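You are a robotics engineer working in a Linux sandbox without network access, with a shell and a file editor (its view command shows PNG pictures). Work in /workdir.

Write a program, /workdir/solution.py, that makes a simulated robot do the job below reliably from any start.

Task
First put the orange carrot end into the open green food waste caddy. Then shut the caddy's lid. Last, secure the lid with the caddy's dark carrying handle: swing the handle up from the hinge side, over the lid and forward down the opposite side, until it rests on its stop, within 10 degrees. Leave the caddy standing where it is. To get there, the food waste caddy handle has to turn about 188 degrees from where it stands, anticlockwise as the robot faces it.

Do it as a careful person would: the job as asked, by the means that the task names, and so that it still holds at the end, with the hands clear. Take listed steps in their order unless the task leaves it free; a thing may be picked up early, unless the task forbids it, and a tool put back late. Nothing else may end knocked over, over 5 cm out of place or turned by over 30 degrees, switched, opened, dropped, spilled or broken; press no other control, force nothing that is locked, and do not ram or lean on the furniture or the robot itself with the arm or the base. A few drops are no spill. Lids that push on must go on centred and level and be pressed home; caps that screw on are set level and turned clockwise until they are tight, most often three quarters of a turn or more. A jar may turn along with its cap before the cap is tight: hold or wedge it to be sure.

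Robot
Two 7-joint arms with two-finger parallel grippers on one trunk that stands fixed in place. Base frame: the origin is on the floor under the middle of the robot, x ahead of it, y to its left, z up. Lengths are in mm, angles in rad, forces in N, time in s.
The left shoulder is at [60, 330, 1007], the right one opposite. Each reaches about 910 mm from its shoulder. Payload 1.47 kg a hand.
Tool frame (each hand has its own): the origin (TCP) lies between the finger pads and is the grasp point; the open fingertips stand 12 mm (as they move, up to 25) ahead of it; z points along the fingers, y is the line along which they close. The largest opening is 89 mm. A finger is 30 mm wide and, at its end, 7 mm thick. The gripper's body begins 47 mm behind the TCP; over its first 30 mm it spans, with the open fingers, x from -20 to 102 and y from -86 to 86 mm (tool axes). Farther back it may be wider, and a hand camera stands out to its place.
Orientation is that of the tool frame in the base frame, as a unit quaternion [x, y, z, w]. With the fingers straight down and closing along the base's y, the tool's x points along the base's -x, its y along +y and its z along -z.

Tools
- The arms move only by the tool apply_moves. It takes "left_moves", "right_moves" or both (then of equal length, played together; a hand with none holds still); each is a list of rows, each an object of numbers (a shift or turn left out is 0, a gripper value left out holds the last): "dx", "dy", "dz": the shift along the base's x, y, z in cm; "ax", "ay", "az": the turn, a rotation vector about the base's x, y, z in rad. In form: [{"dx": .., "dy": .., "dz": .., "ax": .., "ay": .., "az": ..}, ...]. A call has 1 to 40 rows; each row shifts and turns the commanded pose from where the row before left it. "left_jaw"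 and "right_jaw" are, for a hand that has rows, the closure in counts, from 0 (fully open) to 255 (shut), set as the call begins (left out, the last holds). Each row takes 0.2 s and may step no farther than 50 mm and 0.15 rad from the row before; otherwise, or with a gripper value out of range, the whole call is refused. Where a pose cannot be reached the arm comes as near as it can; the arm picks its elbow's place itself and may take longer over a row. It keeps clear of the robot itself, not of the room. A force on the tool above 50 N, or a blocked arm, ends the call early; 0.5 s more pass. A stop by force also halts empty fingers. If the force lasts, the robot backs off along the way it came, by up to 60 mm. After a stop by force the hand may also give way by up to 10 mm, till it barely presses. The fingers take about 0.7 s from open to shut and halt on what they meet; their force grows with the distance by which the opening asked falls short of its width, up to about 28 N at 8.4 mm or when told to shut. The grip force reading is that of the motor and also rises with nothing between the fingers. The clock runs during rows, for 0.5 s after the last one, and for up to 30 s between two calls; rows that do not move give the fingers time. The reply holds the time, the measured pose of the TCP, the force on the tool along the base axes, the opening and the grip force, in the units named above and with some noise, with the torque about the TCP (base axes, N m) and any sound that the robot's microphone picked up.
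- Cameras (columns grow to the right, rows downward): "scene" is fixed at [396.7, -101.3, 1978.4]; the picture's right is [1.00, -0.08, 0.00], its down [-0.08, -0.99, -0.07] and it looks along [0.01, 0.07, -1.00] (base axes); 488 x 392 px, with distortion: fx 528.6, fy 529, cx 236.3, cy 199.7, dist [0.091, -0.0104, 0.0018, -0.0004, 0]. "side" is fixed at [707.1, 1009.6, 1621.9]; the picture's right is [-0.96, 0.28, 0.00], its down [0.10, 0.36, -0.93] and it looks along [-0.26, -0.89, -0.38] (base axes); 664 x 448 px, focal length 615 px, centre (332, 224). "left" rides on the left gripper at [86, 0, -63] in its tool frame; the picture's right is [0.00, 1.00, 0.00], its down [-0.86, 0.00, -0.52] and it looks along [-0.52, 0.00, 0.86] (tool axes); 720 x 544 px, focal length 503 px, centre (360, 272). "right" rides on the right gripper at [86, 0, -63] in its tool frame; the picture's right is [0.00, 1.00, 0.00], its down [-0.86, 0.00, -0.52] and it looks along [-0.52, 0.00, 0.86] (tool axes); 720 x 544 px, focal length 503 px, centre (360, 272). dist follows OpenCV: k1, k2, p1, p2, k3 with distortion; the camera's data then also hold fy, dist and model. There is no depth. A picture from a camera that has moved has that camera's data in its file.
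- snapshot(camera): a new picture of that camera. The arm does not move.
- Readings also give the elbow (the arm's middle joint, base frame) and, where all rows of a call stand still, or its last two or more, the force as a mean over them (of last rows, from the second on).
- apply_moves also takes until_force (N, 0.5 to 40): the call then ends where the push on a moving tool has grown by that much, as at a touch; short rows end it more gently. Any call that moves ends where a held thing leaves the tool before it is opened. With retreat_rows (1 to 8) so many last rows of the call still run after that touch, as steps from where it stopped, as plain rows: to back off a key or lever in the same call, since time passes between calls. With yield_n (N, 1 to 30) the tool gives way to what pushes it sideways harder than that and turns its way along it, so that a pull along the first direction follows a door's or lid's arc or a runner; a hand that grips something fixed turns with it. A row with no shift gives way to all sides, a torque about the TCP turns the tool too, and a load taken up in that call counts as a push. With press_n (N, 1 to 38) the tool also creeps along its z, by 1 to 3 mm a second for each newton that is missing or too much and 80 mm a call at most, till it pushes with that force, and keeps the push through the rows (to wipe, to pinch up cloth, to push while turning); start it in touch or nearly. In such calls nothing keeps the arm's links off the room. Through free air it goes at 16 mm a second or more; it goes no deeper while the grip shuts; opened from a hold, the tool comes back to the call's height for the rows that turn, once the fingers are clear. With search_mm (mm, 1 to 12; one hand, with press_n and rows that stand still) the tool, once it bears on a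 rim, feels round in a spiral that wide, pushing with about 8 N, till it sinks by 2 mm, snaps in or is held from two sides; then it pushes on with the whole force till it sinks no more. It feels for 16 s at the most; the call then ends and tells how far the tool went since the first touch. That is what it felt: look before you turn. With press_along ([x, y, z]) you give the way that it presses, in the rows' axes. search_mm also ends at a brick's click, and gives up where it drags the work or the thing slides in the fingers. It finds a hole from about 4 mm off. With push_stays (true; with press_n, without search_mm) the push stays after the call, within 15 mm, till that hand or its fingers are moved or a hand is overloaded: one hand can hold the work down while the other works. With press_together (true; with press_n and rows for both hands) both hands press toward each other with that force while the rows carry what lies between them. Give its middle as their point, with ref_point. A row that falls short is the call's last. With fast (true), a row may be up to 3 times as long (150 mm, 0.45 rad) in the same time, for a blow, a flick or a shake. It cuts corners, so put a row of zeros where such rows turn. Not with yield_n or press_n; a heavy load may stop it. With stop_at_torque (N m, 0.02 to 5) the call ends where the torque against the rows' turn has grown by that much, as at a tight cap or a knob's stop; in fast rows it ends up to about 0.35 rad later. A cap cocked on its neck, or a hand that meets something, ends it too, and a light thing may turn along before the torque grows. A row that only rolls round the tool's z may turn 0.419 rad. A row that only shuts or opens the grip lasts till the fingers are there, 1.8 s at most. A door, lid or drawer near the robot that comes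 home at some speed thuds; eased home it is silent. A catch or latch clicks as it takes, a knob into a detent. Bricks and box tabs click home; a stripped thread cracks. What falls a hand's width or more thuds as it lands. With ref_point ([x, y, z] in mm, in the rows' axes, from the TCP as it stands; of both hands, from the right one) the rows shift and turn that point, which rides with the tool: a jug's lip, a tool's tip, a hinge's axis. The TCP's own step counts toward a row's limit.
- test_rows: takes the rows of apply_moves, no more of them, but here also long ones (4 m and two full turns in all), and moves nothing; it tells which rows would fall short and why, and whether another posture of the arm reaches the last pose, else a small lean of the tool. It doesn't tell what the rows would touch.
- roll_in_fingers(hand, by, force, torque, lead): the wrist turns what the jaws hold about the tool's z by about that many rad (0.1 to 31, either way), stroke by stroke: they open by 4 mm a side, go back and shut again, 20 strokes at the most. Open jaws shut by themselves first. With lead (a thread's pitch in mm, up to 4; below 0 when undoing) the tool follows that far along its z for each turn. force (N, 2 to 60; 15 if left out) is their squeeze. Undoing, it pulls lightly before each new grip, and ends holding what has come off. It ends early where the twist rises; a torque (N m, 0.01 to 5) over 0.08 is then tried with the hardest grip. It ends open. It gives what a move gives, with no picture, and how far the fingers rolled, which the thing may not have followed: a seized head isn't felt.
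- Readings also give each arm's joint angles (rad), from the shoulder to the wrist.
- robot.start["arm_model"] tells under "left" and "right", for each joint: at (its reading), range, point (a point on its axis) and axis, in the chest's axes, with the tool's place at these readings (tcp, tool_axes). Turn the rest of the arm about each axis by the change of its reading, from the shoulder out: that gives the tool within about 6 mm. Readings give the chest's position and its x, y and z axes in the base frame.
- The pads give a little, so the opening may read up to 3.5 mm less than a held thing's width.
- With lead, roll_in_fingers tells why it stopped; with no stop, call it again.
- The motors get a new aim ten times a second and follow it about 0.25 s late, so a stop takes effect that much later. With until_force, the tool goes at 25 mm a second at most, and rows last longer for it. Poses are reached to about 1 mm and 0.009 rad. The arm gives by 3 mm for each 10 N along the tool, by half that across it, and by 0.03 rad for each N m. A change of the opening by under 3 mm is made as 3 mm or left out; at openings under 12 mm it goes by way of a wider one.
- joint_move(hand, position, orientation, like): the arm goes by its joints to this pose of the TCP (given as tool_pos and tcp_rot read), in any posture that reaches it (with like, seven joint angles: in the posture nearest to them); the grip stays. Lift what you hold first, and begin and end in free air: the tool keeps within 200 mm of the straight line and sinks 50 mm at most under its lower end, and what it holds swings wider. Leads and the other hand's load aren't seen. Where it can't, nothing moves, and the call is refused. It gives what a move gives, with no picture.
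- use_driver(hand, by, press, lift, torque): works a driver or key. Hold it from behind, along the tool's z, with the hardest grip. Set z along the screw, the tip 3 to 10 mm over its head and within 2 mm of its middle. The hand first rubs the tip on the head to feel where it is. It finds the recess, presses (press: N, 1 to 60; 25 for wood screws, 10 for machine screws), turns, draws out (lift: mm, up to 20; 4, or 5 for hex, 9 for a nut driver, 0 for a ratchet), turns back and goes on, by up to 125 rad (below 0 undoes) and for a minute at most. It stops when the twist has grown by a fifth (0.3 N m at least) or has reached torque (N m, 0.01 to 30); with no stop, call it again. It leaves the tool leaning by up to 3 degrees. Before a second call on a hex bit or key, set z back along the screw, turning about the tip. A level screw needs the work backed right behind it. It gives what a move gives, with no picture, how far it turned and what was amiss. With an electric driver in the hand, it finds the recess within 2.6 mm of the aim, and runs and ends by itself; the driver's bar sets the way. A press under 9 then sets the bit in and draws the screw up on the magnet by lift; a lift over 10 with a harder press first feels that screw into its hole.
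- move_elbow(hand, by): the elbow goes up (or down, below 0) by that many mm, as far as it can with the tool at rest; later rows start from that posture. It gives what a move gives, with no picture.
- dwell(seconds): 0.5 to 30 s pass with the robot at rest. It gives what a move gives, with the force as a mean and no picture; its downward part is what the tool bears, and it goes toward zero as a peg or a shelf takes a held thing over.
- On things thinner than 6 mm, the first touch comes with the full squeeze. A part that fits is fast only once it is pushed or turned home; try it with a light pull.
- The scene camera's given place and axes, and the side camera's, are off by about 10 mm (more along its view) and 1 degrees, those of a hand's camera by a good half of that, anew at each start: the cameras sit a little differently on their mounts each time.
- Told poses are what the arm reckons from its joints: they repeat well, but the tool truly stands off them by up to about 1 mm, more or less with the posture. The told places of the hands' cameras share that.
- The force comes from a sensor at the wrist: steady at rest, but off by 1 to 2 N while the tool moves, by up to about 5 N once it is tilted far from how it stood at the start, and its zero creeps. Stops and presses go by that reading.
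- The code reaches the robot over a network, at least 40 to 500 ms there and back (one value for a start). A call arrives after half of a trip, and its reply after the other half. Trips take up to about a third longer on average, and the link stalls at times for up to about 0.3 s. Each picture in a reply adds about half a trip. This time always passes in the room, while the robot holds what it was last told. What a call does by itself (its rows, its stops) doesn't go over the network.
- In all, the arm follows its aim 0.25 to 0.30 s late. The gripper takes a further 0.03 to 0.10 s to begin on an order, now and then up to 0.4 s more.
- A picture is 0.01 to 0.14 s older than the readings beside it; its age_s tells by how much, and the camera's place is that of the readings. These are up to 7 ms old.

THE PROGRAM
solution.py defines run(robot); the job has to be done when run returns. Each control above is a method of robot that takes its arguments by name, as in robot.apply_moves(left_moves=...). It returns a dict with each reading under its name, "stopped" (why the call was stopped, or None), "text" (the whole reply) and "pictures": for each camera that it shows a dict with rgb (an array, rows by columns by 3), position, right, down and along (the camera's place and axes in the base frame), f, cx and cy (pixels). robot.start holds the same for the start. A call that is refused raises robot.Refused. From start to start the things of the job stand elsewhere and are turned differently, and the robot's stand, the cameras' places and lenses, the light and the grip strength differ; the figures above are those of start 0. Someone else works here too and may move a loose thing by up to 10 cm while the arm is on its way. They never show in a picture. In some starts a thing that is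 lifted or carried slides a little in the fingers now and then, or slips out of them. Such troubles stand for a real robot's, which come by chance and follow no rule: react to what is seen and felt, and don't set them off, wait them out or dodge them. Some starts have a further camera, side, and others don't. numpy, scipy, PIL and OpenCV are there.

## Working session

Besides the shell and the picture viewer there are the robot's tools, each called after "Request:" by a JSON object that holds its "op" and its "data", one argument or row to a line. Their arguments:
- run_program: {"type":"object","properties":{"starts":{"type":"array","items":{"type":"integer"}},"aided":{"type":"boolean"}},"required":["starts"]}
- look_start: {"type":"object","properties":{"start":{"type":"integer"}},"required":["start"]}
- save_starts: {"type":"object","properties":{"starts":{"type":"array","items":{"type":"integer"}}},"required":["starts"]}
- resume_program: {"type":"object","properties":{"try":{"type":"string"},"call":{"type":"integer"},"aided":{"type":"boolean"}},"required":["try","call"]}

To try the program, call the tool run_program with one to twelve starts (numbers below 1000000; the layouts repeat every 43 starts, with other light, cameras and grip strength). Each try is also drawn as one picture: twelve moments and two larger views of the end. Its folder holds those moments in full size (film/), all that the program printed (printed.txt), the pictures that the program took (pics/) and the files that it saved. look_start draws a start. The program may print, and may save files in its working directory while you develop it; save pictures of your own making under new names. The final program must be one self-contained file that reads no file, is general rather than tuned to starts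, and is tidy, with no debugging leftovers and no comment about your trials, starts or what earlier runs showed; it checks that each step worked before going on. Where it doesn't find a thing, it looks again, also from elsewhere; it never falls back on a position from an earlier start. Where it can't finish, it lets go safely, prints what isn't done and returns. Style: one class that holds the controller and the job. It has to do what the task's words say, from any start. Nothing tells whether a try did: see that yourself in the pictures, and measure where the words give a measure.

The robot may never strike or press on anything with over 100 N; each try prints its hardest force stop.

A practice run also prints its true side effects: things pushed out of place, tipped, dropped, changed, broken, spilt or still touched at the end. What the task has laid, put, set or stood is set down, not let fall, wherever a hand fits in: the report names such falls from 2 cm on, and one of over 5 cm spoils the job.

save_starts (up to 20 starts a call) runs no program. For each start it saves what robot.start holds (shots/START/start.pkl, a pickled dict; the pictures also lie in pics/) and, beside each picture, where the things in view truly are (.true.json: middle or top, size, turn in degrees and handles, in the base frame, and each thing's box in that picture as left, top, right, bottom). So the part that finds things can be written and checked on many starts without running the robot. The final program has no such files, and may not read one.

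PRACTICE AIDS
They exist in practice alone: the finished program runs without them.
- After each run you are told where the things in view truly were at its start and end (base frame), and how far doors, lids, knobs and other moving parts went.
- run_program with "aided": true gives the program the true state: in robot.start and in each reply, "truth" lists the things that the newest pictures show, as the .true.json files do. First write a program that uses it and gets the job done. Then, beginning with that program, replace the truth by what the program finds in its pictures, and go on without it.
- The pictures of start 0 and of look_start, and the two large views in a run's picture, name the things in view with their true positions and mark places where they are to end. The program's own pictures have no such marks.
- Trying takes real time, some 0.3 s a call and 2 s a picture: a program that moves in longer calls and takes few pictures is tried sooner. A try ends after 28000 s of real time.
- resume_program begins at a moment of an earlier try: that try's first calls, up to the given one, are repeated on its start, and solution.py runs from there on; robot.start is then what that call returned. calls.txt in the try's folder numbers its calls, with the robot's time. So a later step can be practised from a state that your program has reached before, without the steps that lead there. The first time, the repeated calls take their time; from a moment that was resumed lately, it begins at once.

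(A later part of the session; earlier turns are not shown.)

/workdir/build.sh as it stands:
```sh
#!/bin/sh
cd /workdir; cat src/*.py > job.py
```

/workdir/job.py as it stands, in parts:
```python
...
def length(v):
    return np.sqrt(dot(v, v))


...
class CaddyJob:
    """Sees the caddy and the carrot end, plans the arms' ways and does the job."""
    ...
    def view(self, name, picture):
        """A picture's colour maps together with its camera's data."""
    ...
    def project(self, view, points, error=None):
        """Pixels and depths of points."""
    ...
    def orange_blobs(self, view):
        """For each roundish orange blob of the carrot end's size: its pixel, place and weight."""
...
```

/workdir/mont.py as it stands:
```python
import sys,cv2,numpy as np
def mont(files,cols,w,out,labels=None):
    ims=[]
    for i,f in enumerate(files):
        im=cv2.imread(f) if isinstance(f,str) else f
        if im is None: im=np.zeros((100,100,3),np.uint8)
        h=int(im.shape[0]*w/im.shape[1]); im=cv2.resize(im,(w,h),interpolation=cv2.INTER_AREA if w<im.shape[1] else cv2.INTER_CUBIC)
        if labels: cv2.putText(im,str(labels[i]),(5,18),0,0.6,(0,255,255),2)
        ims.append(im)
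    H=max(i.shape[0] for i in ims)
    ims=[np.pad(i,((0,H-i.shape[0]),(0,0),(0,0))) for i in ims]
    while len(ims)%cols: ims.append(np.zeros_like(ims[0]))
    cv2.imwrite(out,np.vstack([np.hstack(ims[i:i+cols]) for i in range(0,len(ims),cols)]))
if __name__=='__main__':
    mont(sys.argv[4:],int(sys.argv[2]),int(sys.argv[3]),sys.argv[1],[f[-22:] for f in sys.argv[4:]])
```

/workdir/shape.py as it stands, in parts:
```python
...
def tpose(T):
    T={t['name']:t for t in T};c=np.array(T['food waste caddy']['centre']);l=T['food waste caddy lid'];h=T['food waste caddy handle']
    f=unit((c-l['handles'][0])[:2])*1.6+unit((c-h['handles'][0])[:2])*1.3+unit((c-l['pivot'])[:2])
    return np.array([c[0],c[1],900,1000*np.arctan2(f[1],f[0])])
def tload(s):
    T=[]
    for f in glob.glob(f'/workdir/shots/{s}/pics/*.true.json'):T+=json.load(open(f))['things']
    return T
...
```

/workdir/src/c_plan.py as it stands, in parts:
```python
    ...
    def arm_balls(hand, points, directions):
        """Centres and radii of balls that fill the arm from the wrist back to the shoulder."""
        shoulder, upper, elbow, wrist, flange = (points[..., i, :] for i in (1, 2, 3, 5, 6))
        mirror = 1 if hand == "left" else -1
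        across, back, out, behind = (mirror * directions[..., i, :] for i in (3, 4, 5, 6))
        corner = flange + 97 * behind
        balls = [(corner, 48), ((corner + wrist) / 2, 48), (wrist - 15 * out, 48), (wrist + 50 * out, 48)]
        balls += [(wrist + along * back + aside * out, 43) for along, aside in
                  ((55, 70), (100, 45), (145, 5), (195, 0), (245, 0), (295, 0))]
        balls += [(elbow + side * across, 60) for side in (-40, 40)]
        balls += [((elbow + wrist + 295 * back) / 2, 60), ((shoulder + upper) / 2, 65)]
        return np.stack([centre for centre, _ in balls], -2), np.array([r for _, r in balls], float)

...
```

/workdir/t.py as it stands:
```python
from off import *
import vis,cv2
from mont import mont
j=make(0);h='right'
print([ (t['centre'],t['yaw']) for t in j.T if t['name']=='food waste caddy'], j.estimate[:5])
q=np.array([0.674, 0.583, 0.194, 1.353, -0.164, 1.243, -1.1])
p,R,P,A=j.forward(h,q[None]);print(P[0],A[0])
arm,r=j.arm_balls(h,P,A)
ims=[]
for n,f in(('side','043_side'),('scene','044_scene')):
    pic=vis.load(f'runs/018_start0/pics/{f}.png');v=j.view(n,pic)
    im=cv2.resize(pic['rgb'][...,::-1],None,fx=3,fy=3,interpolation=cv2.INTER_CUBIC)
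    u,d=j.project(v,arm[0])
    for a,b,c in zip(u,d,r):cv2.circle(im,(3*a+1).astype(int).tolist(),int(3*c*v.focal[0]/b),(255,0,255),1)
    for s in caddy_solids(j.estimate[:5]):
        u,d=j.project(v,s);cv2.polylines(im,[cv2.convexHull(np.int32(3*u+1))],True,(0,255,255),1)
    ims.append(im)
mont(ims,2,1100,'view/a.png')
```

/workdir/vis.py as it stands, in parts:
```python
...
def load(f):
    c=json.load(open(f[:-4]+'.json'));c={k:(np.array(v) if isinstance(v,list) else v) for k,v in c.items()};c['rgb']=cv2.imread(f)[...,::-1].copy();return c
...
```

View /workdir/view/a.png

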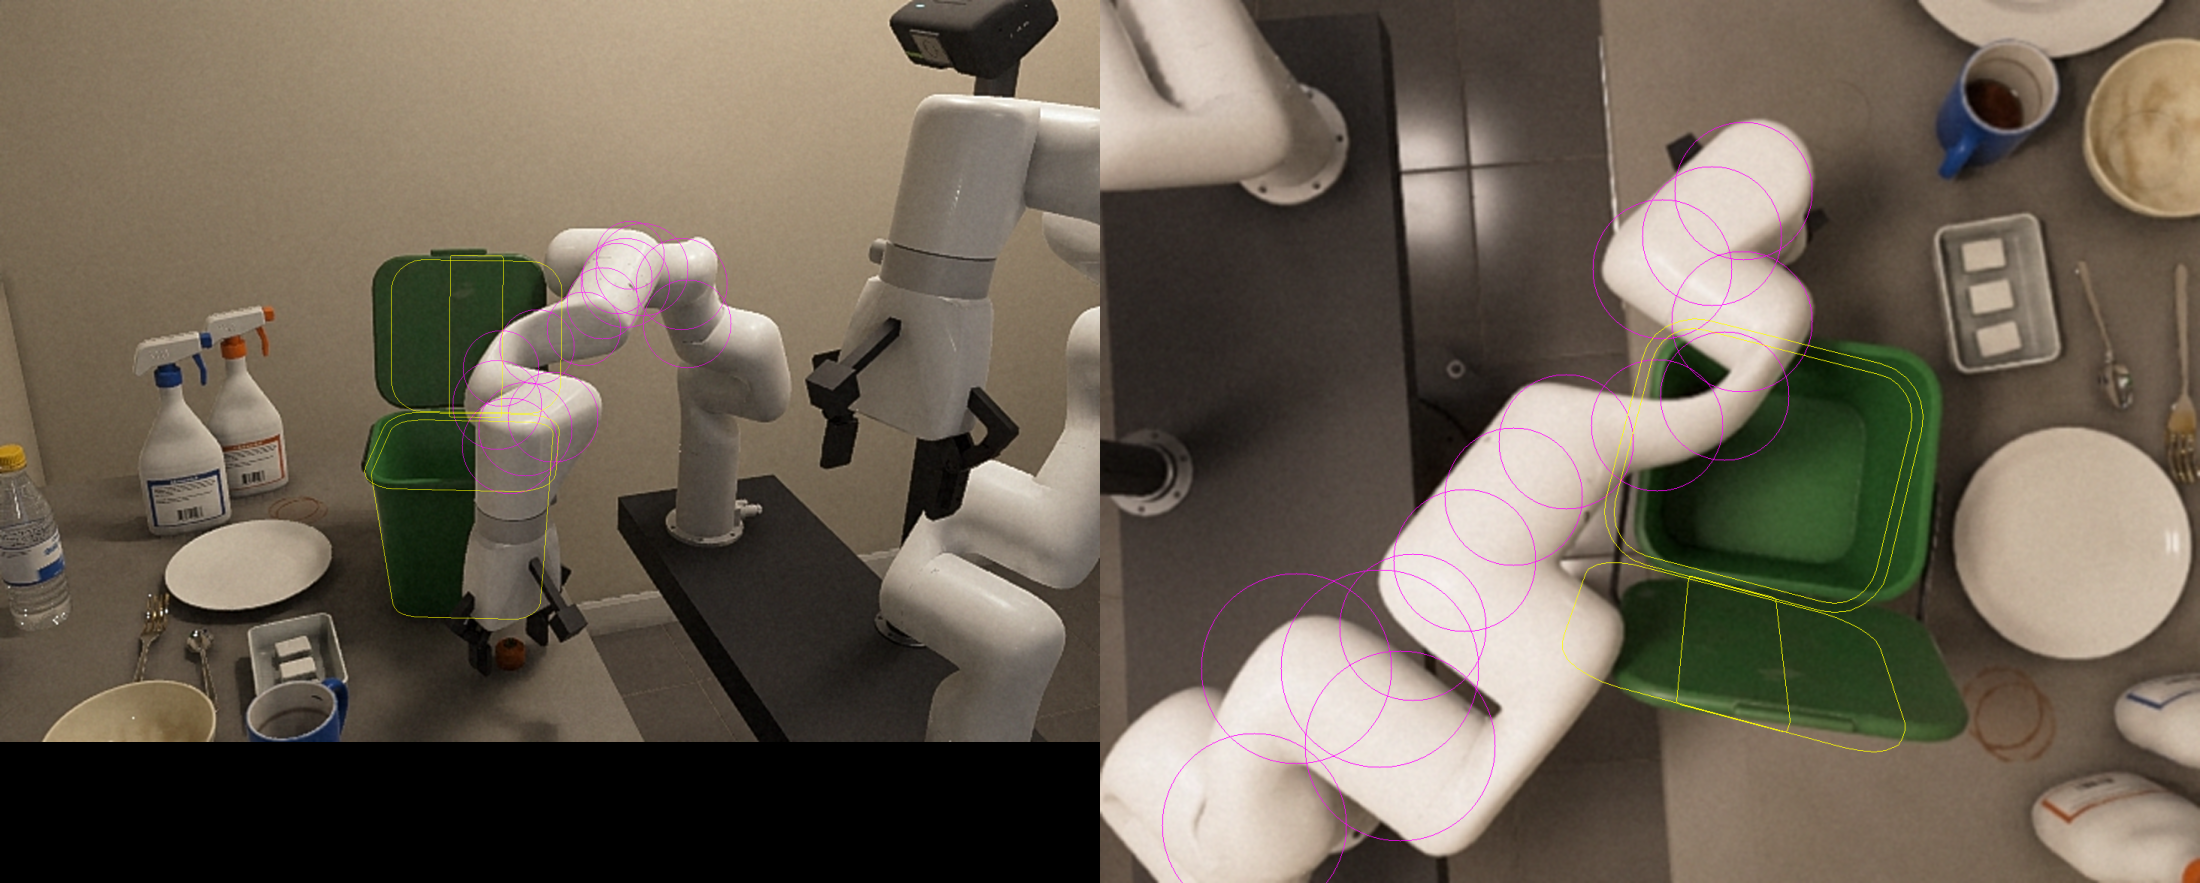

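```bash
cd /workdir && python - <<'E'
import re
s=open('src/c_plan.py').read()
old=s[s.index("        corner = flange + 97 * behind"):s.index("        return np.stack([centre for centre, _ in balls]")]
new='''        corner, knee = flange + 97 * behind, wrist + 260 * back
        balls = [(corner, 48), ((corner + wrist) / 2, 48), (wrist - 15 * out, 48), (wrist + 50 * out, 48)]
        balls += [(wrist + along * back + aside * out, 43) for along, aside in
                  ((55, 70), (100, 45), (140, 5), (175, -5), (215, 0), (275, 0))]
        balls += [(knee + aside * across, 48) for aside in (50, 100)]
        balls += [((knee + elbow) / 2 + 110 * across, 45)]
        balls += [(elbow + aside * across, 52) for aside in (105, 45, -15)]
        balls += [((shoulder + 2 * upper) / 3, 60)]
'''
open('src/c_plan.py','w').write(s.replace(old,new))
E
./build.sh; python t.py; cp view/a.png view/b.png; grep -n snapshot runs/015_start0/calls.txt | head -60 | tr '\n' ' '
```

```text
[([499.0, -57.0, 994.0], 161.0), ([499.0, -57.0, 994.0], 161.0), ([499.0, -57.0, 994.0], 161.0), ([499.0, -57.0, 994.0], 161.0)] [499.   -57.   900.     1.24   1.88]
[[  60.   -330.   1006.7 ]
 [  60.   -330.   1006.7 ]
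 [ 186.01 -229.29 1251.3 ]
 [ 213.28 -194.58 1222.96]
 [ 442.82   67.14 1176.36]
 [ 442.82   67.14 1176.36]
 [ 492.41  121.42 1077.45]] [[ 0.    0.    1.  ]
 [-0.62  0.78  0.  ]
 [ 0.43  0.34  0.83]
 [-0.74  0.67  0.11]
 [ 0.6   0.72 -0.35]
 [-0.78  0.63 -0.05]
 [ 0.02 -0.05 -1.  ]]
9:9 32.7 s snapshot 10:10 32.9 s snapshot 11:11 33.2 s snapshot 15:15 37.5 s snapshot 16:16 37.7 s snapshot 17:17 37.9 s snapshot 21:21 43.0 s snapshot 22:22 43.2 s snapshot 23:23 43.4 s snapshot 30:30 54.5 s snapshot 31:31 54.7 s snapshot 32:32 54.9 s snapshot 41:41 76.4 s snapshot 42:42 76.6 s snapshot 43:43 76.8 s snapshot 48:48 102.1 s snapshot 49:49 102.3 s snapshot 50:50 102.6 s snapshot 56:56 120.0 s snapshot 57:57 120.3 s snapshot 58:58 120.5 s snapshot 62:62 142.4 s snapshot 63:63 142.7 s snapshot 64:64 142.9 s snapshot 73:73 156.6 s snapshot 74:74 156.8 s snapshot 75:75 157.1 s snapshot 81:81 169.9 s snapshot 82:82 170.1 s snapshot 83:83 170.4 s snapshot 91:91 193.8 s snapshot 92:92 194.1 s snapshot 93:93 194.3 s snapshot 97:97 219.9 s snapshot 98:98 220.1 s snapshot 99:99 220.3 s snapshot 
```

View /workdir/view/b.png

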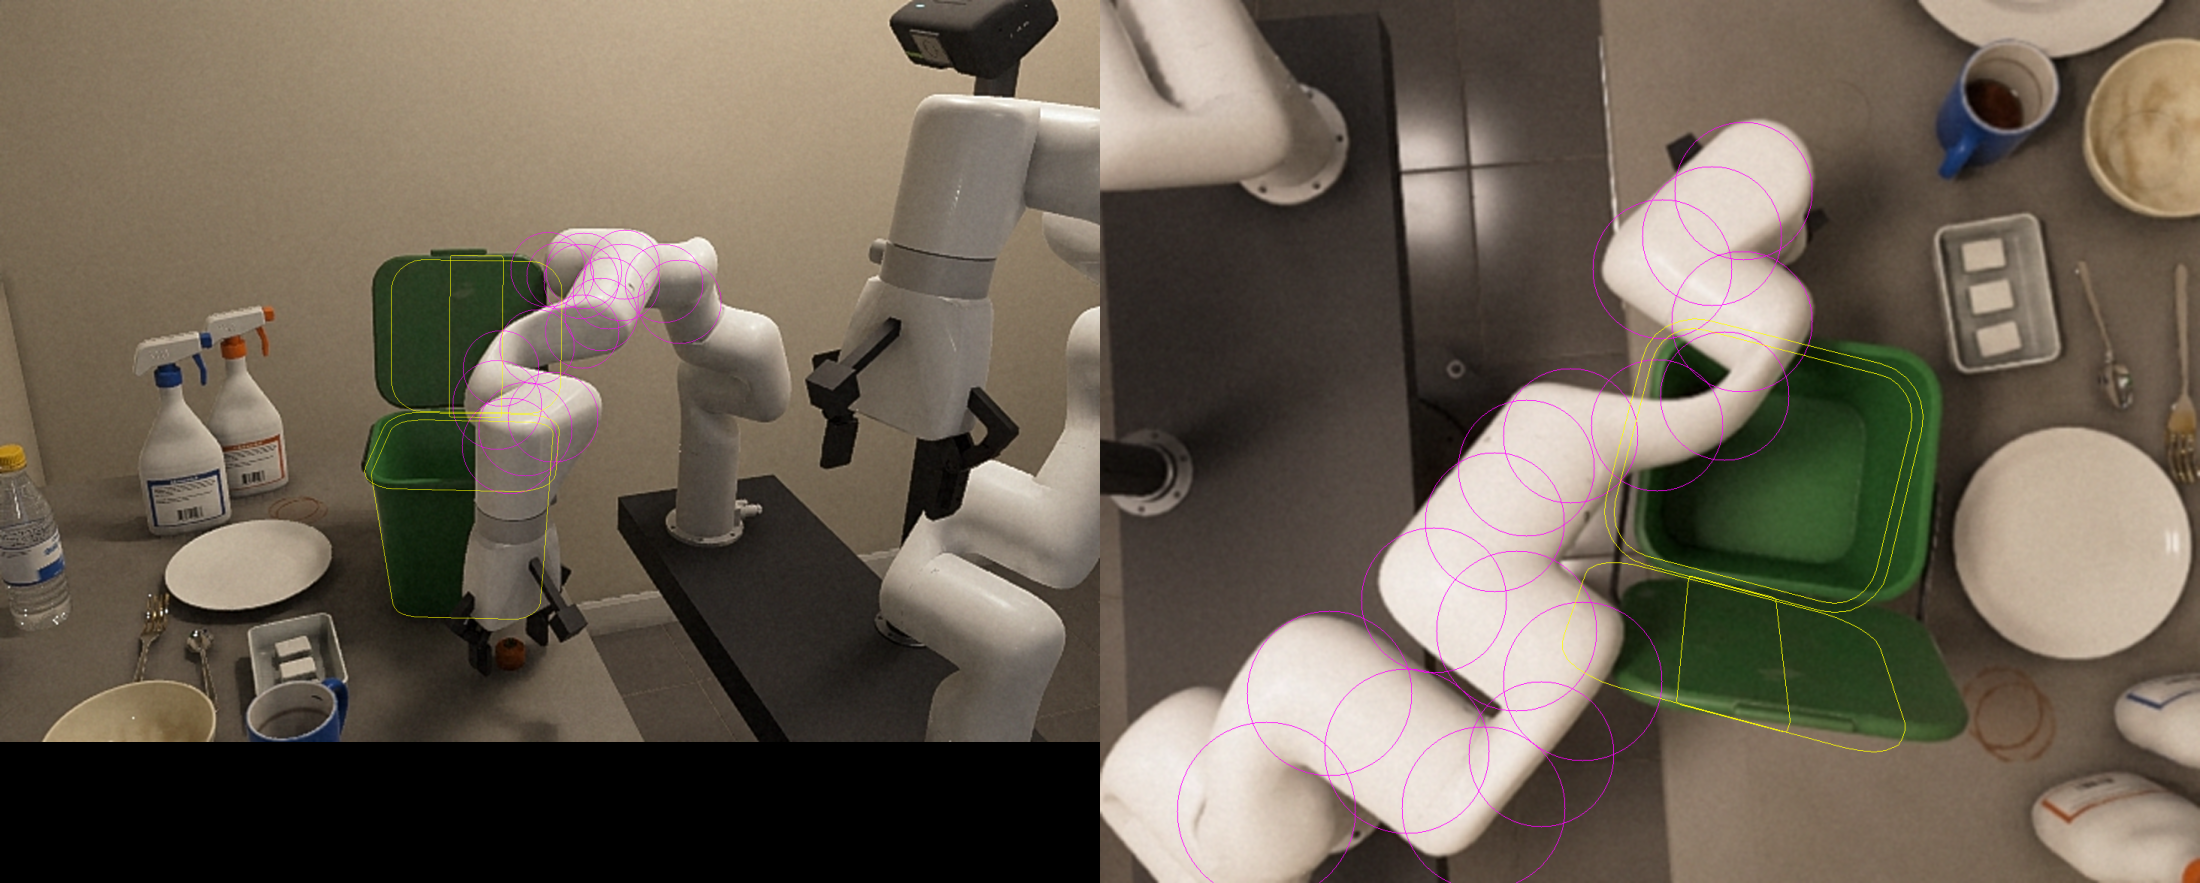

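```bash
cd /workdir && sed -i 's/for aside in (50, 100)\]/for aside in (42, 84)]/; s/ + 110 \* across, 45)/ + 88 * across, 45)/; s/for aside in (105, 45, -15)/for aside in (86, 35, -15)/' src/c_plan.py && ./build.sh && python balls.py 015_start0 '[9,10,30,31,56,57,91,92]'
```

```text
(no output)
```

View /workdir/view/a.png

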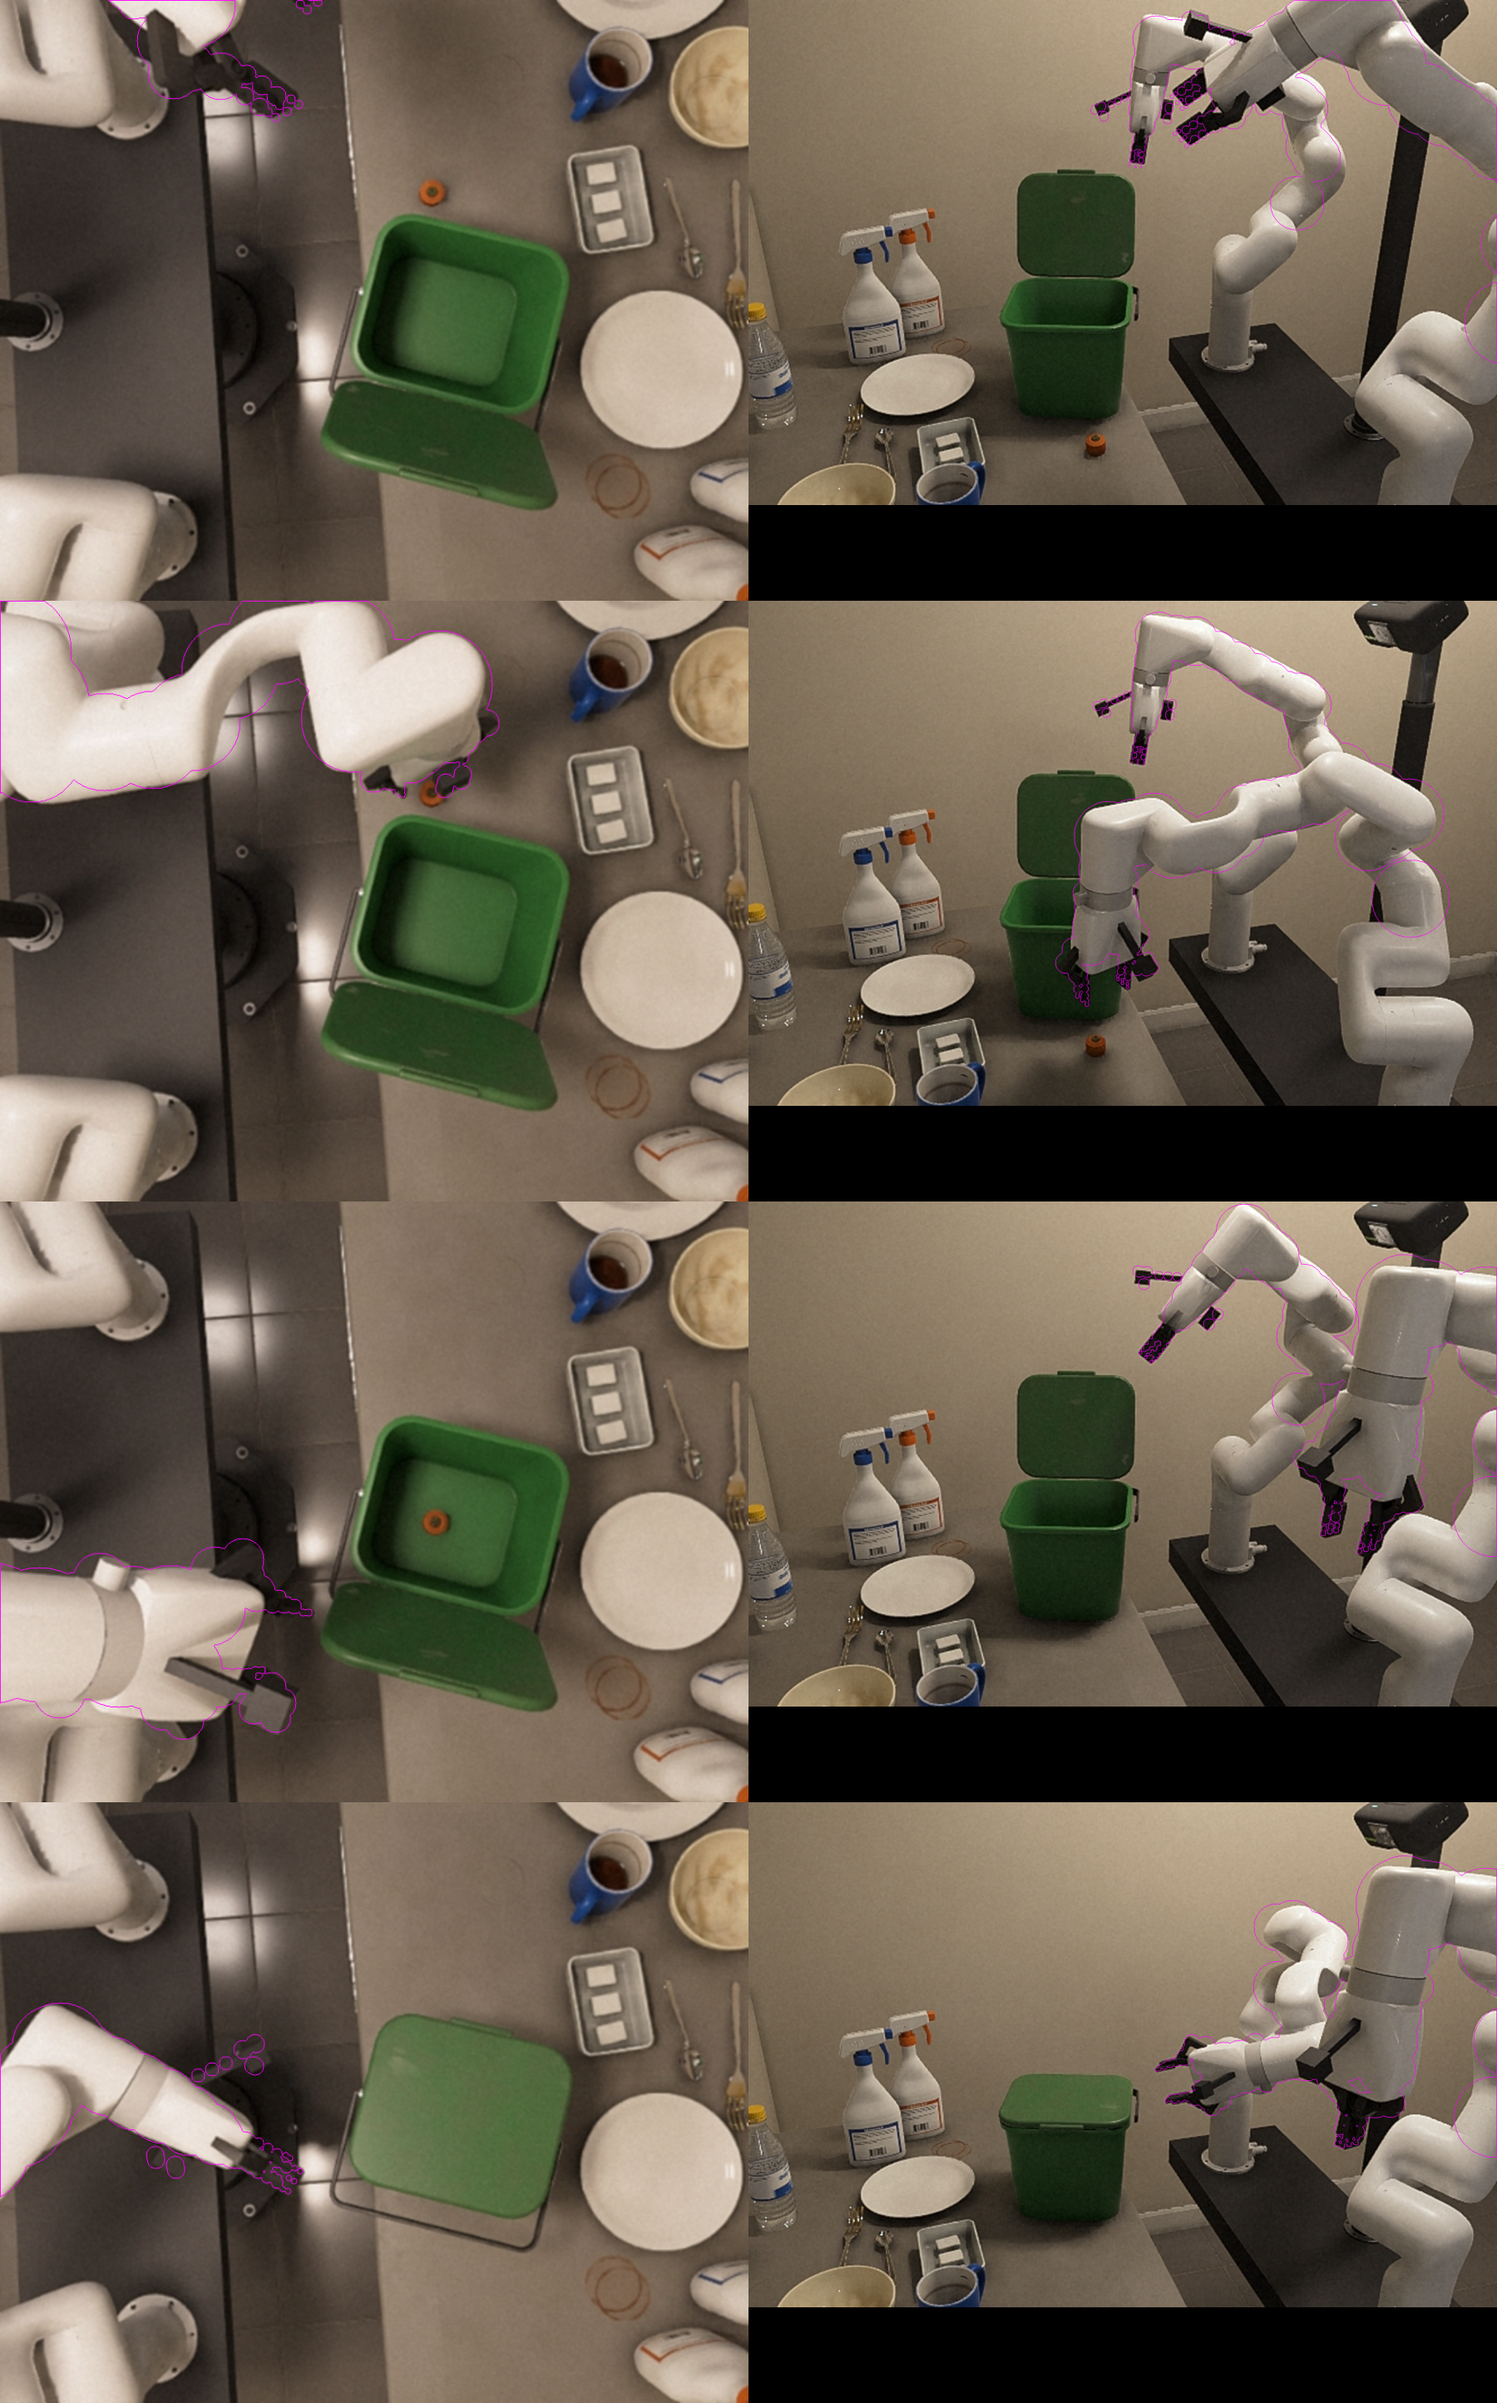

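```bash
cd /workdir && cat tsee.py | head -40; cat > blobs.py <<'E'
from off import *
import cv2
from mont import mont
rows=[];ims=[];lab=[]
for s in range(30):
    d=pickle.load(open(f'/workdir/shots/{s}/start.pkl','rb'));T=tload(s)
    j=CaddyJob(Record(start=d));ps=tpose(T);j.estimate[:4]=*ps[:3],ps[3]/1000
    c=np.array([t for t in T if t['name']=='carrot end'][0]['centre'])
    for n,p in d['pictures'].items():
        v=j.view(n,p);rgb=p['rgb'].astype(float)
        for b in j.orange_blobs(v):
            x,y=b.pixel.round().astype(int);dep=j.project(v,b.place)[1];r=int(17*v.focal[0]/dep)+1
            sl=np.s_[max(0,y-r):y+r+1,max(0,x-r):x+r+1];m=v.orange[sl];col=np.median(rgb[sl][m],0)
            big=np.s_[max(0,y-3*r):y+3*r+1,max(0,x-3*r):x+3*r+1]
            true=length(b.place-c)<50
            print(s,n,true,b.whole,b.place[:2].round(),col,'rg %.2f gb %.2f'%((col[0]-col[1])/(col.sum()+30),(col[1]-col[2])/(col[0]-col[1])),'rel %.2f %.2f'%(col[0]/np.median(rgb[...,0]),col[0]/np.median(rgb[big][...,0])))
            ims.append(cv2.resize(p['rgb'][big][...,::-1],(100,100)));lab.append(f'{s}{n[:2]}{"T" if true else "F"}')
mont(ims,16,110,'view/a.png',lab)
E
python blobs.py > /tmp/blobs.txt; grep -c True /tmp/blobs.txt; sort -k3,3 -s /tmp/blobs.txt
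```

```text
from off import *
def one(a):
    s,drop=a
    d=pickle.load(open(f'shots/{s}/start.pkl','rb'));T=tload(s);ps=tpose(T)
    for k in drop:del d['pictures'][k]
    j=CaddyJob(Record(start=d));t=time.time()
    j.views=[j.view(n,p) for n,p in d['pictures'].items()];ok=j.find_caddy();c=j.spot_carrot()
    car=np.array([t for t in T if t['name']=='carrot end'][0]['centre'])
    y=np.degrees((j.estimate[3]-ps[3]/1000+np.pi)%(2*np.pi)-np.pi)
    if ok and length(j.origin-ps[:3])<30 and abs(y)<3 and abs(np.degrees(j.estimate[4])-108)<3 and c is not None and length(c-car)<35 and time.time()-t<9:return None
    return f"{s} {drop} {ok} err {j.origin-ps[:3]} yaw {y:.1f} lid {np.degrees(j.estimate[4]):.1f} sd {np.sqrt(np.diag(j.covariance)[:3]).round()} carrot {None if c is None else (c-car).round()} {time.time()-t:.1f}s"
from multiprocessing import Pool
with Pool(2) as p:
    for r in p.imap(one,[(s,k) for k in([],['side'],['side','left','right']) for s in range(30)]):
        if r:print(r,flush=True)
106
0 scene False False [ 850. -422.] [163.  74.  25.] rg 0.30 gb 0.55 rel 1.79 0.91
0 scene False False [754. 261.] [43.  18.   7.5] rg 0.25 gb 0.42 rel 0.47 0.51
0 side False False [1107. -557.] [131.5  96.   12. ] rg 0.13 gb 2.37 rel 1.09 1.10
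0 side False False [  705. -1162.] [129.5  59.5  28. ] rg 0.28 gb 0.45 rel 1.07 0.99
1 scene False False [ 534. -360.] [205. 111.  43.] rg 0.24 gb 0.72 rel 1.83 1.13
1 scene False False [ 978. -368.] [211.  153.   25.5] rg 0.14 gb 2.20 rel 1.88 2.07
1 side False False [  856. -1173.] [139.5  99.   13.5] rg 0.14 gb 2.11 rel 1.21 1.04
1 side False True [  -96. -1701.] [122.   51.5  17. ] rg 0.32 gb 0.49 rel 1.06 1.11
2 scene False False [ 436. -333.] [187. 106.  44.] rg 0.22 gb 0.77 rel 1.93 1.52
2 scene False True [924. 123.] [40. 20. 11.] rg 0.20 gb 0.45 rel 0.41 0.62
2 side False False [  672. -1094.] [142.  100.5  15.5] rg 0.14 gb 2.05 rel 1.06 0.90
2 side False True [ -284. -1500.] [145.   66.   20.5] rg 0.30 gb 0.58 rel 1.08 1.07
3 scene False False [ 562. -483.] [223. 114.  43.] rg 0.27 gb 0.65 rel 1.84 1.06
3 scene False False [ 607. -488.] [202. 109.  61.] rg 0.23 gb 0.52 rel 1.67 1.00
3 scene False True [1017. -486.] [243. 177.  31.] rg 0.14 gb 2.21 rel 2.01 1.79
3 side False False [ 1033. -1078.] [159.5 112.   19. ] rg 0.15 gb 1.96 rel 1.20 1.10
4 scene False True [ 882. -514.] [195. 140.  25.] rg 0.14 gb 2.09 rel 1.79 1.91
4 scene False False [ 471. -545.] [101.   52.5  23. ] rg 0.23 gb 0.61 rel 0.93 1.22
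4 side False False [ 550. -915.] [99. 69. 12.] rg 0.14 gb 1.90 rel 0.87 0.82
4 side False False [ -389. -1145.] [82.5 35.5 12. ] rg 0.29 gb 0.50 rel 0.72 0.71
5 scene False False [ 518. -537.] [153.5  79.   31. ] rg 0.25 gb 0.64 rel 1.63 1.41
5 scene False False [ 566. -538.] [145.5  73.   26. ] rg 0.26 gb 0.65 rel 1.55 0.97
6 right False False [ 857. -378.] [181.  78.  17.] rg 0.34 gb 0.59 rel 1.47 0.91
7 scene False True [1048. -497.] [186. 135.  23.] rg 0.14 gb 2.20 rel 1.79 1.40
7 side False False [  797. -1176.] [142. 100.  20.] rg 0.14 gb 1.90 rel 1.20 1.08
7 side False False [  124. -1491.] [118.   63.   34.5] rg 0.22 gb 0.52 rel 1.00 1.08
8 scene False False [ 941. -267.] [233. 122.  45.] rg 0.26 gb 0.69 rel 2.01 1.10
8 side False False [1210. -391.] [167. 120.  26.] rg 0.14 gb 2.00 rel 1.36 1.30
8 side False False [ 831. -943.] [125.  53.  18.] rg 0.32 gb 0.49 rel 1.02 0.99
9 scene False False [ 516. -450.] [154.  84.  37.] rg 0.23 gb 0.67 rel 1.66 0.90
9 scene False False [ 458. -439.] [175.  95.  36.] rg 0.24 gb 0.74 rel 1.88 1.32
9 scene False True [938.  74.] [35.  14.5  6. ] rg 0.24 gb 0.41 rel 0.38 0.51
9 side False False [ 133. -516.] [142.  67.  25.] rg 0.28 gb 0.56 rel 1.13 1.14
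9 side False False [  80. -495.] [95. 39. 12.] rg 0.32 gb 0.48 rel 0.75 0.79
9 side False False [ -62. -530.] [142.5  83.5  34.5] rg 0.20 gb 0.83 rel 1.13 1.06
10 scene False False [909.  84.] [38. 16.  6.] rg 0.24 gb 0.45 rel 0.36 0.45
10 scene False False [ 456. -477.] [159.5  80.   27. ] rg 0.27 gb 0.67 rel 1.50 1.90
11 scene False False [ 496. -509.] [178.  90.  29.] rg 0.27 gb 0.69 rel 2.07 1.21
11 scene False False [ 545. -512.] [160.  76.  28.] rg 0.29 gb 0.57 rel 1.86 1.03
11 side False False [ 469. -515.] [41. 17.  4.] rg 0.26 gb 0.54 rel 0.34 0.54
11 side False False [ 820. -907.] [150. 107.  16.] rg 0.14 gb 2.12 rel 1.25 1.07
12 scene False False [918. 118.] [41. 20. 10.] rg 0.21 gb 0.48 rel 0.45 0.59
12 scene False False [ 532. -435.] [142.   72.   27.5] rg 0.26 gb 0.64 rel 1.56 0.95
12 scene False False [ 484. -432.] [159.  82.  33.] rg 0.25 gb 0.64 rel 1.75 1.24
12 side False False [  77. -655.] [128.  68.  38.] rg 0.23 gb 0.50 rel 1.11 1.32
13 scene False False [ 478. -495.] [147.  69.  24.] rg 0.29 gb 0.58 rel 1.56 0.92
13 scene False False [ 425. -489.] [155.  78.  30.] rg 0.26 gb 0.62 rel 1.65 1.34
13 side False False [ 117. -600.] [114.5  52.5  18. ] rg 0.29 gb 0.56 rel 1.01 1.06
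13 side False False [  -6. -669.] [129.5  62.5  29. ] rg 0.27 gb 0.50 rel 1.15 1.16
15 scene False False [1276. -318.] [189.  138.5  21. ] rg 0.13 gb 2.33 rel 1.95 1.49
16 scene False False [913.  61.] [28.5 14.   8. ] rg 0.18 gb 0.41 rel 0.29 0.37
16 scene False False [ 490. -463.] [164.   83.5  33. ] rg 0.26 gb 0.63 rel 1.69 0.95
16 scene False False [ 434. -455.] [180.  97.  37.] rg 0.24 gb 0.72 rel 1.86 1.54
17 side False True [ 1124. -1185.] [107.5  52.   16.5] rg 0.27 gb 0.64 rel 0.95 1.02
17 side False False [ 1131. -1415.] [115.  55.  24.] rg 0.27 gb 0.52 rel 1.02 1.07
18 scene False False [ 951. -549.] [95. 46. 17.] rg 0.26 gb 0.59 rel 1.00 0.85
18 scene False False [ 923. -609.] [144.   84.5  37. ] rg 0.20 gb 0.80 rel 1.52 1.32
18 right False False [1073. -548.] [138.  65.  19.] rg 0.29 gb 0.63 rel 2.06 1.06
18 right False False [ 834. -426.] [103.  53.  27.] rg 0.23 gb 0.52 rel 1.54 1.08
18 side False True [  695. -1345.] [122.   52.5  23.5] rg 0.30 gb 0.42 rel 1.00 0.88
19 side False False [ 1507. -1044.] [142.5  98.   20.5] rg 0.15 gb 1.74 rel 1.18 1.03
19 side False True [ 1151. -1890.] [128.   62.5  32. ] rg 0.26 gb 0.47 rel 1.06 1.04
20 scene False False [1016. -539.] [175.  82.  32.] rg 0.29 gb 0.54 rel 1.59 0.93
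20 scene False False [ 972. -573.] [192. 101.  41.] rg 0.25 gb 0.66 rel 1.75 1.48
20 scene False False [938. 164.] [48.  22.  11.5] rg 0.23 gb 0.40 rel 0.44 0.48
20 side False False [  799. -1098.] [118.  53.  20.] rg 0.29 gb 0.51 rel 0.94 0.94
20 side False True [  741. -1296.] [130.  60.  27.] rg 0.28 gb 0.47 rel 1.04 1.00
21 scene False False [ 589. -440.] [132.  64.  30.] rg 0.27 gb 0.50 rel 1.11 1.48
21 right False False [ 858. -230.] [79. 31.  7.] rg 0.33 gb 0.50 rel 1.23 0.69
21 side False False [-325. -736.] [60. 22.  4.] rg 0.33 gb 0.47 rel 0.52 0.54
22 scene False True [ 941. -222.] [133.5  70.5  30. ] rg 0.24 gb 0.64 rel 1.33 1.52
22 scene False False [ 972. -189.] [127.  67.  28.] rg 0.24 gb 0.65 rel 1.27 1.26
22 side False False [ 523. -950.] [83.5 33.   9.5] rg 0.32 gb 0.47 rel 0.67 0.62
23 scene False True [890. 293.] [43. 18.  6.] rg 0.26 gb 0.48 rel 0.46 0.53
23 scene False False [ 947. -396.] [177.  89.  30.] rg 0.27 gb 0.67 rel 1.88 1.34
23 scene False False [ 989. -363.] [160.  77.  31.] rg 0.28 gb 0.55 rel 1.70 0.92
23 side False False [  876. -1532.] [128.  62.  29.] rg 0.27 gb 0.50 rel 1.11 1.01
24 scene False False [ 588. -460.] [226. 117.  47.] rg 0.26 gb 0.64 rel 1.69 1.36
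24 scene False False [ 631. -462.] [210.  111.   47.5] rg 0.25 gb 0.64 rel 1.57 1.08
24 right False False [ 855. -373.] [141.  67.  13.] rg 0.29 gb 0.73 rel 1.74 1.11
25 scene False False [ 558. -475.] [178.  88.  32.] rg 0.27 gb 0.62 rel 1.75 1.44
25 scene False False [ 599. -476.] [162.  88.  39.] rg 0.23 gb 0.66 rel 1.59 1.05
26 scene False False [ 490. -352.] [200. 109.  49.] rg 0.23 gb 0.66 rel 2.08 1.45
27 scene False False [ 529. -413.] [186. 105.  47.] rg 0.22 gb 0.72 rel 1.75 1.12
27 scene False False [ 580. -419.] [167.5  93.   44.5] rg 0.22 gb 0.65 rel 1.58 0.94
27 scene False False [962. 101.] [38. 17.  8.] rg 0.23 gb 0.43 rel 0.36 0.46
27 side False False [  56. -792.] [124.  65.  37.] rg 0.23 gb 0.47 rel 1.02 1.16
27 side False True [-117. -924.] [131.5  73.5  45.5] rg 0.21 gb 0.48 rel 1.08 1.29
28 side False False [ 478. -142.] [160.   85.   42.5] rg 0.24 gb 0.57 rel 1.13 2.71
29 scene False False [ 479. -464.] [146.  72.  27.] rg 0.27 gb 0.61 rel 1.55 0.90
29 scene False False [ 423. -458.] [165.  85.  33.] rg 0.26 gb 0.65 rel 1.76 1.49
0 scene True True [506. 117.] [149.  81.  38.] rg 0.23 gb 0.63 rel 1.64 1.16
0 left True True [490. 103.] [135.  73.  27.] rg 0.23 gb 0.74 rel 1.45 1.13
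0 side True True [491. 110.] [84. 39. 13.] rg 0.27 gb 0.58 rel 0.69 0.79
1 scene True True [598. 224.] [171.  98.  47.] rg 0.21 gb 0.70 rel 1.53 1.08
1 left True True [603. 193.] [157.  80.  31.] rg 0.26 gb 0.64 rel 1.59 1.05
1 side True True [606. 193.] [81. 35. 11.] rg 0.29 gb 0.52 rel 0.70 0.79
2 scene True True [756. 325.] [153.  92.  45.] rg 0.19 gb 0.77 rel 1.58 1.06
2 left True True [780. 319.] [144.  78.  32.] rg 0.23 gb 0.70 rel 1.64 0.96
2 side True True [775. 327.] [87. 40. 14.] rg 0.27 gb 0.55 rel 0.65 0.70
3 scene True True [825. 344.] [164.5  93.   47. ] rg 0.21 gb 0.64 rel 1.36 1.08
3 left True True [792. 372.] [126.  60.  24.] rg 0.28 gb 0.55 rel 1.70 0.98
3 side True True [800. 392.] [99.  42.5 14. ] rg 0.30 gb 0.50 rel 0.74 0.92
4 scene True True [704. 319.] [147.5  83.   41. ] rg 0.21 gb 0.65 rel 1.35 1.11
4 left True True [709. 326.] [156.  73.  27.] rg 0.29 gb 0.55 rel 1.56 1.04
4 side True True [719. 325.] [68.5 30.   9. ] rg 0.28 gb 0.55 rel 0.60 0.63
5 scene True True [880. 269.] [132.5  76.5  37. ] rg 0.20 gb 0.71 rel 1.41 1.12
5 left True True [864. 289.] [132.  63.  28.] rg 0.27 gb 0.51 rel 1.53 0.99
5 side True True [870. 275.] [91.5 41.  14. ] rg 0.29 gb 0.53 rel 0.67 0.83
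6 scene True True [909. 321.] [143.  79.  38.] rg 0.22 gb 0.64 rel 1.42 1.09
6 side True True [934. 345.] [97. 46. 13.] rg 0.27 gb 0.65 rel 0.82 0.72
7 scene True True [778. 331.] [134.5  76.   33. ] rg 0.21 gb 0.74 rel 1.29 1.08
7 left True True [793. 317.] [153.  75.  30.] rg 0.27 gb 0.58 rel 1.74 0.99
7 side True True [804. 345.] [74.5 33.5 10. ] rg 0.28 gb 0.57 rel 0.63 0.76
8 scene True True [544. 174.] [205. 119.  54.] rg 0.21 gb 0.76 rel 1.77 1.16
8 left True True [534. 149.] [168.  86.  30.] rg 0.26 gb 0.68 rel 1.56 1.20
8 side True True [527. 192.] [72. 32.  9.] rg 0.28 gb 0.57 rel 0.59 0.63
9 scene True True [723. 186.] [139.5  79.   35. ] rg 0.21 gb 0.73 rel 1.50 1.12
9 left True True [698. 190.] [131.  62.  25.] rg 0.28 gb 0.54 rel 1.54 0.96
9 side True True [709. 188.] [95.5 50.  15. ] rg 0.24 gb 0.77 rel 0.76 0.75
10 scene True True [690. 311.] [127.  72.  34.] rg 0.21 gb 0.69 rel 1.20 1.09
10 left True True [694. 305.] [124.  64.  23.] rg 0.25 gb 0.68 rel 1.44 1.09
10 side True True [681. 269.] [87. 42. 16.] rg 0.26 gb 0.58 rel 0.67 0.82
11 scene True True [651. 103.] [144.  80.  36.] rg 0.22 gb 0.69 rel 1.67 1.13
11 left True True [634. 116.] [120.  59.  24.] rg 0.26 gb 0.57 rel 1.52 1.04
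11 side True True [629. 115.] [89.5 42.  15. ] rg 0.27 gb 0.57 rel 0.75 0.85
12 scene True True [624. 273.] [149.  86.  41.] rg 0.21 gb 0.71 rel 1.64 1.17
12 left True True [641. 273.] [167.5  89.   40. ] rg 0.24 gb 0.62 rel 1.69 1.07
12 side True True [661. 273.] [116.   67.   26.5] rg 0.20 gb 0.83 rel 1.01 1.03
13 scene True True [700. 213.] [118.  64.  31.] rg 0.22 gb 0.61 rel 1.26 1.28
13 left True True [697. 194.] [116.  59.  25.] rg 0.25 gb 0.60 rel 1.47 1.00
13 side True True [680. 206.] [83. 39. 12.] rg 0.27 gb 0.61 rel 0.73 0.86
14 scene True True [780. 375.] [149.  89.  42.] rg 0.19 gb 0.78 rel 1.62 1.13
14 left True True [779. 380.] [151.   75.   27.5] rg 0.27 gb 0.62 rel 1.80 1.06
14 side True True [766. 385.] [78. 41. 14.] rg 0.23 gb 0.73 rel 0.64 0.70
15 scene True True [704.  95.] [113.  66.  32.] rg 0.20 gb 0.72 rel 1.16 1.11
15 left True True [750. 106.] [104.  53.  22.] rg 0.24 gb 0.61 rel 1.09 1.04
15 side True True [744. 119.] [77.  35.5 11. ] rg 0.27 gb 0.59 rel 0.60 0.63
16 scene True True [761. 111.] [132.  72.  35.] rg 0.22 gb 0.62 rel 1.36 1.20
16 left True True [742. 119.] [107.  49.  17.] rg 0.29 gb 0.55 rel 1.43 1.01
16 side True True [740. 101.] [85. 43. 20.] rg 0.24 gb 0.55 rel 0.72 1.08
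17 scene True True [532. 219.] [142.  77.  36.] rg 0.23 gb 0.63 rel 1.63 1.13
17 right True True [537. 228.] [136.  71.  29.] rg 0.24 gb 0.65 rel 1.72 1.02
17 left True True [531. 220.] [139.  73.  27.] rg 0.25 gb 0.70 rel 1.74 1.12
17 side True True [525. 208.] [66.5 31.   9.5] rg 0.26 gb 0.61 rel 0.59 0.73
18 scene True True [452. 215.] [113.   65.5  32. ] rg 0.20 gb 0.71 rel 1.19 1.09
18 right True True [464. 212.] [131.  73.  27.] rg 0.22 gb 0.79 rel 1.96 1.14
18 left True True [469. 210.] [170.  88.  31.] rg 0.26 gb 0.70 rel 1.49 1.18
18 side True True [470. 207.] [90. 48. 18.] rg 0.23 gb 0.71 rel 0.74 0.87
19 scene True True [575. 160.] [147.  78.  37.] rg 0.24 gb 0.59 rel 1.50 1.08
19 right True True [572. 152.] [150.  85.  38.] rg 0.21 gb 0.72 rel 1.97 1.09
19 left True True [580. 168.] [136.  72.  30.] rg 0.24 gb 0.66 rel 1.53 1.08
19 side True True [587. 170.] [77. 37. 13.] rg 0.25 gb 0.60 rel 0.64 0.76
20 scene True True [631. 247.] [173.  96.  49.] rg 0.22 gb 0.61 rel 1.57 1.09
20 left True True [639. 248.] [157.  85.  34.] rg 0.24 gb 0.71 rel 1.73 1.12
20 side True True [625. 233.] [88.5 45.  15.5] rg 0.24 gb 0.68 rel 0.71 0.66
21 scene True True [656. 211.] [162.   91.   43.5] rg 0.22 gb 0.67 rel 1.36 1.10
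21 left True True [657. 221.] [98. 42. 15.] rg 0.30 gb 0.48 rel 1.17 0.98
21 side True True [662. 214.] [68. 28.  7.] rg 0.30 gb 0.53 rel 0.59 0.61
22 scene True True [709. 113.] [145.  82.  38.] rg 0.21 gb 0.70 rel 1.45 1.12
22 left True True [711. 115.] [147.  70.  29.] rg 0.28 gb 0.53 rel 1.36 1.08
22 side True True [695. 109.] [77.  35.5 10.5] rg 0.27 gb 0.60 rel 0.62 0.72
23 scene True True [608. 199.] [147.  81.  38.] rg 0.22 gb 0.65 rel 1.56 1.08
23 left True True [603. 204.] [156.  84.  33.] rg 0.24 gb 0.71 rel 1.58 1.17
23 side True True [603. 202.] [69. 31.  9.] rg 0.27 gb 0.58 rel 0.60 0.64
24 scene True True [633. 210.] [198.5 116.   55. ] rg 0.21 gb 0.74 rel 1.48 1.17
24 left True True [644. 189.] [140.  66.  24.] rg 0.28 gb 0.57 rel 1.67 1.07
24 side True True [660. 173.] [88.5 40.5 14. ] rg 0.28 gb 0.55 rel 0.71 0.83
25 scene True True [720. 276.] [133.  75.  35.] rg 0.21 gb 0.69 rel 1.30 1.08
25 left True True [707. 268.] [144.  69.  27.] rg 0.28 gb 0.56 rel 1.57 0.95
25 side True True [718. 261.] [102.5  46.   19. ] rg 0.29 gb 0.48 rel 0.81 0.91
26 scene True True [854. 390.] [148.   83.5  38. ] rg 0.22 gb 0.71 rel 1.54 1.03
26 left True True [847. 370.] [150.  73.  27.] rg 0.28 gb 0.60 rel 1.69 1.01
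26 side True True [842. 370.] [116.  57.  22.] rg 0.26 gb 0.59 rel 0.96 0.99
27 scene True True [857. 345.] [134.  81.  41.] rg 0.19 gb 0.75 rel 1.26 1.00
27 left True False [875. 328.] [126.  58.  20.] rg 0.29 gb 0.56 rel 1.50 0.88
27 side True True [886. 323.] [116.  59.  20.] rg 0.25 gb 0.68 rel 0.95 0.91
28 scene True True [553. 298.] [169.   90.5  42. ] rg 0.24 gb 0.62 rel 1.71 1.11
28 left True True [534. 301.] [127.  67.  25.] rg 0.24 gb 0.70 rel 1.69 1.11
28 side True True [519. 292.] [86. 37.  9.] rg 0.30 gb 0.57 rel 0.61 0.89
29 scene True True [720. 231.] [142.   80.5  39. ] rg 0.21 gb 0.67 rel 1.51 1.13
29 left True True [710. 218.] [117.  54.  21.] rg 0.28 gb 0.52 rel 1.52 0.94
29 side True True [694. 200.] [104.  50.  19.] rg 0.27 gb 0.57 rel 0.74 0.88
```

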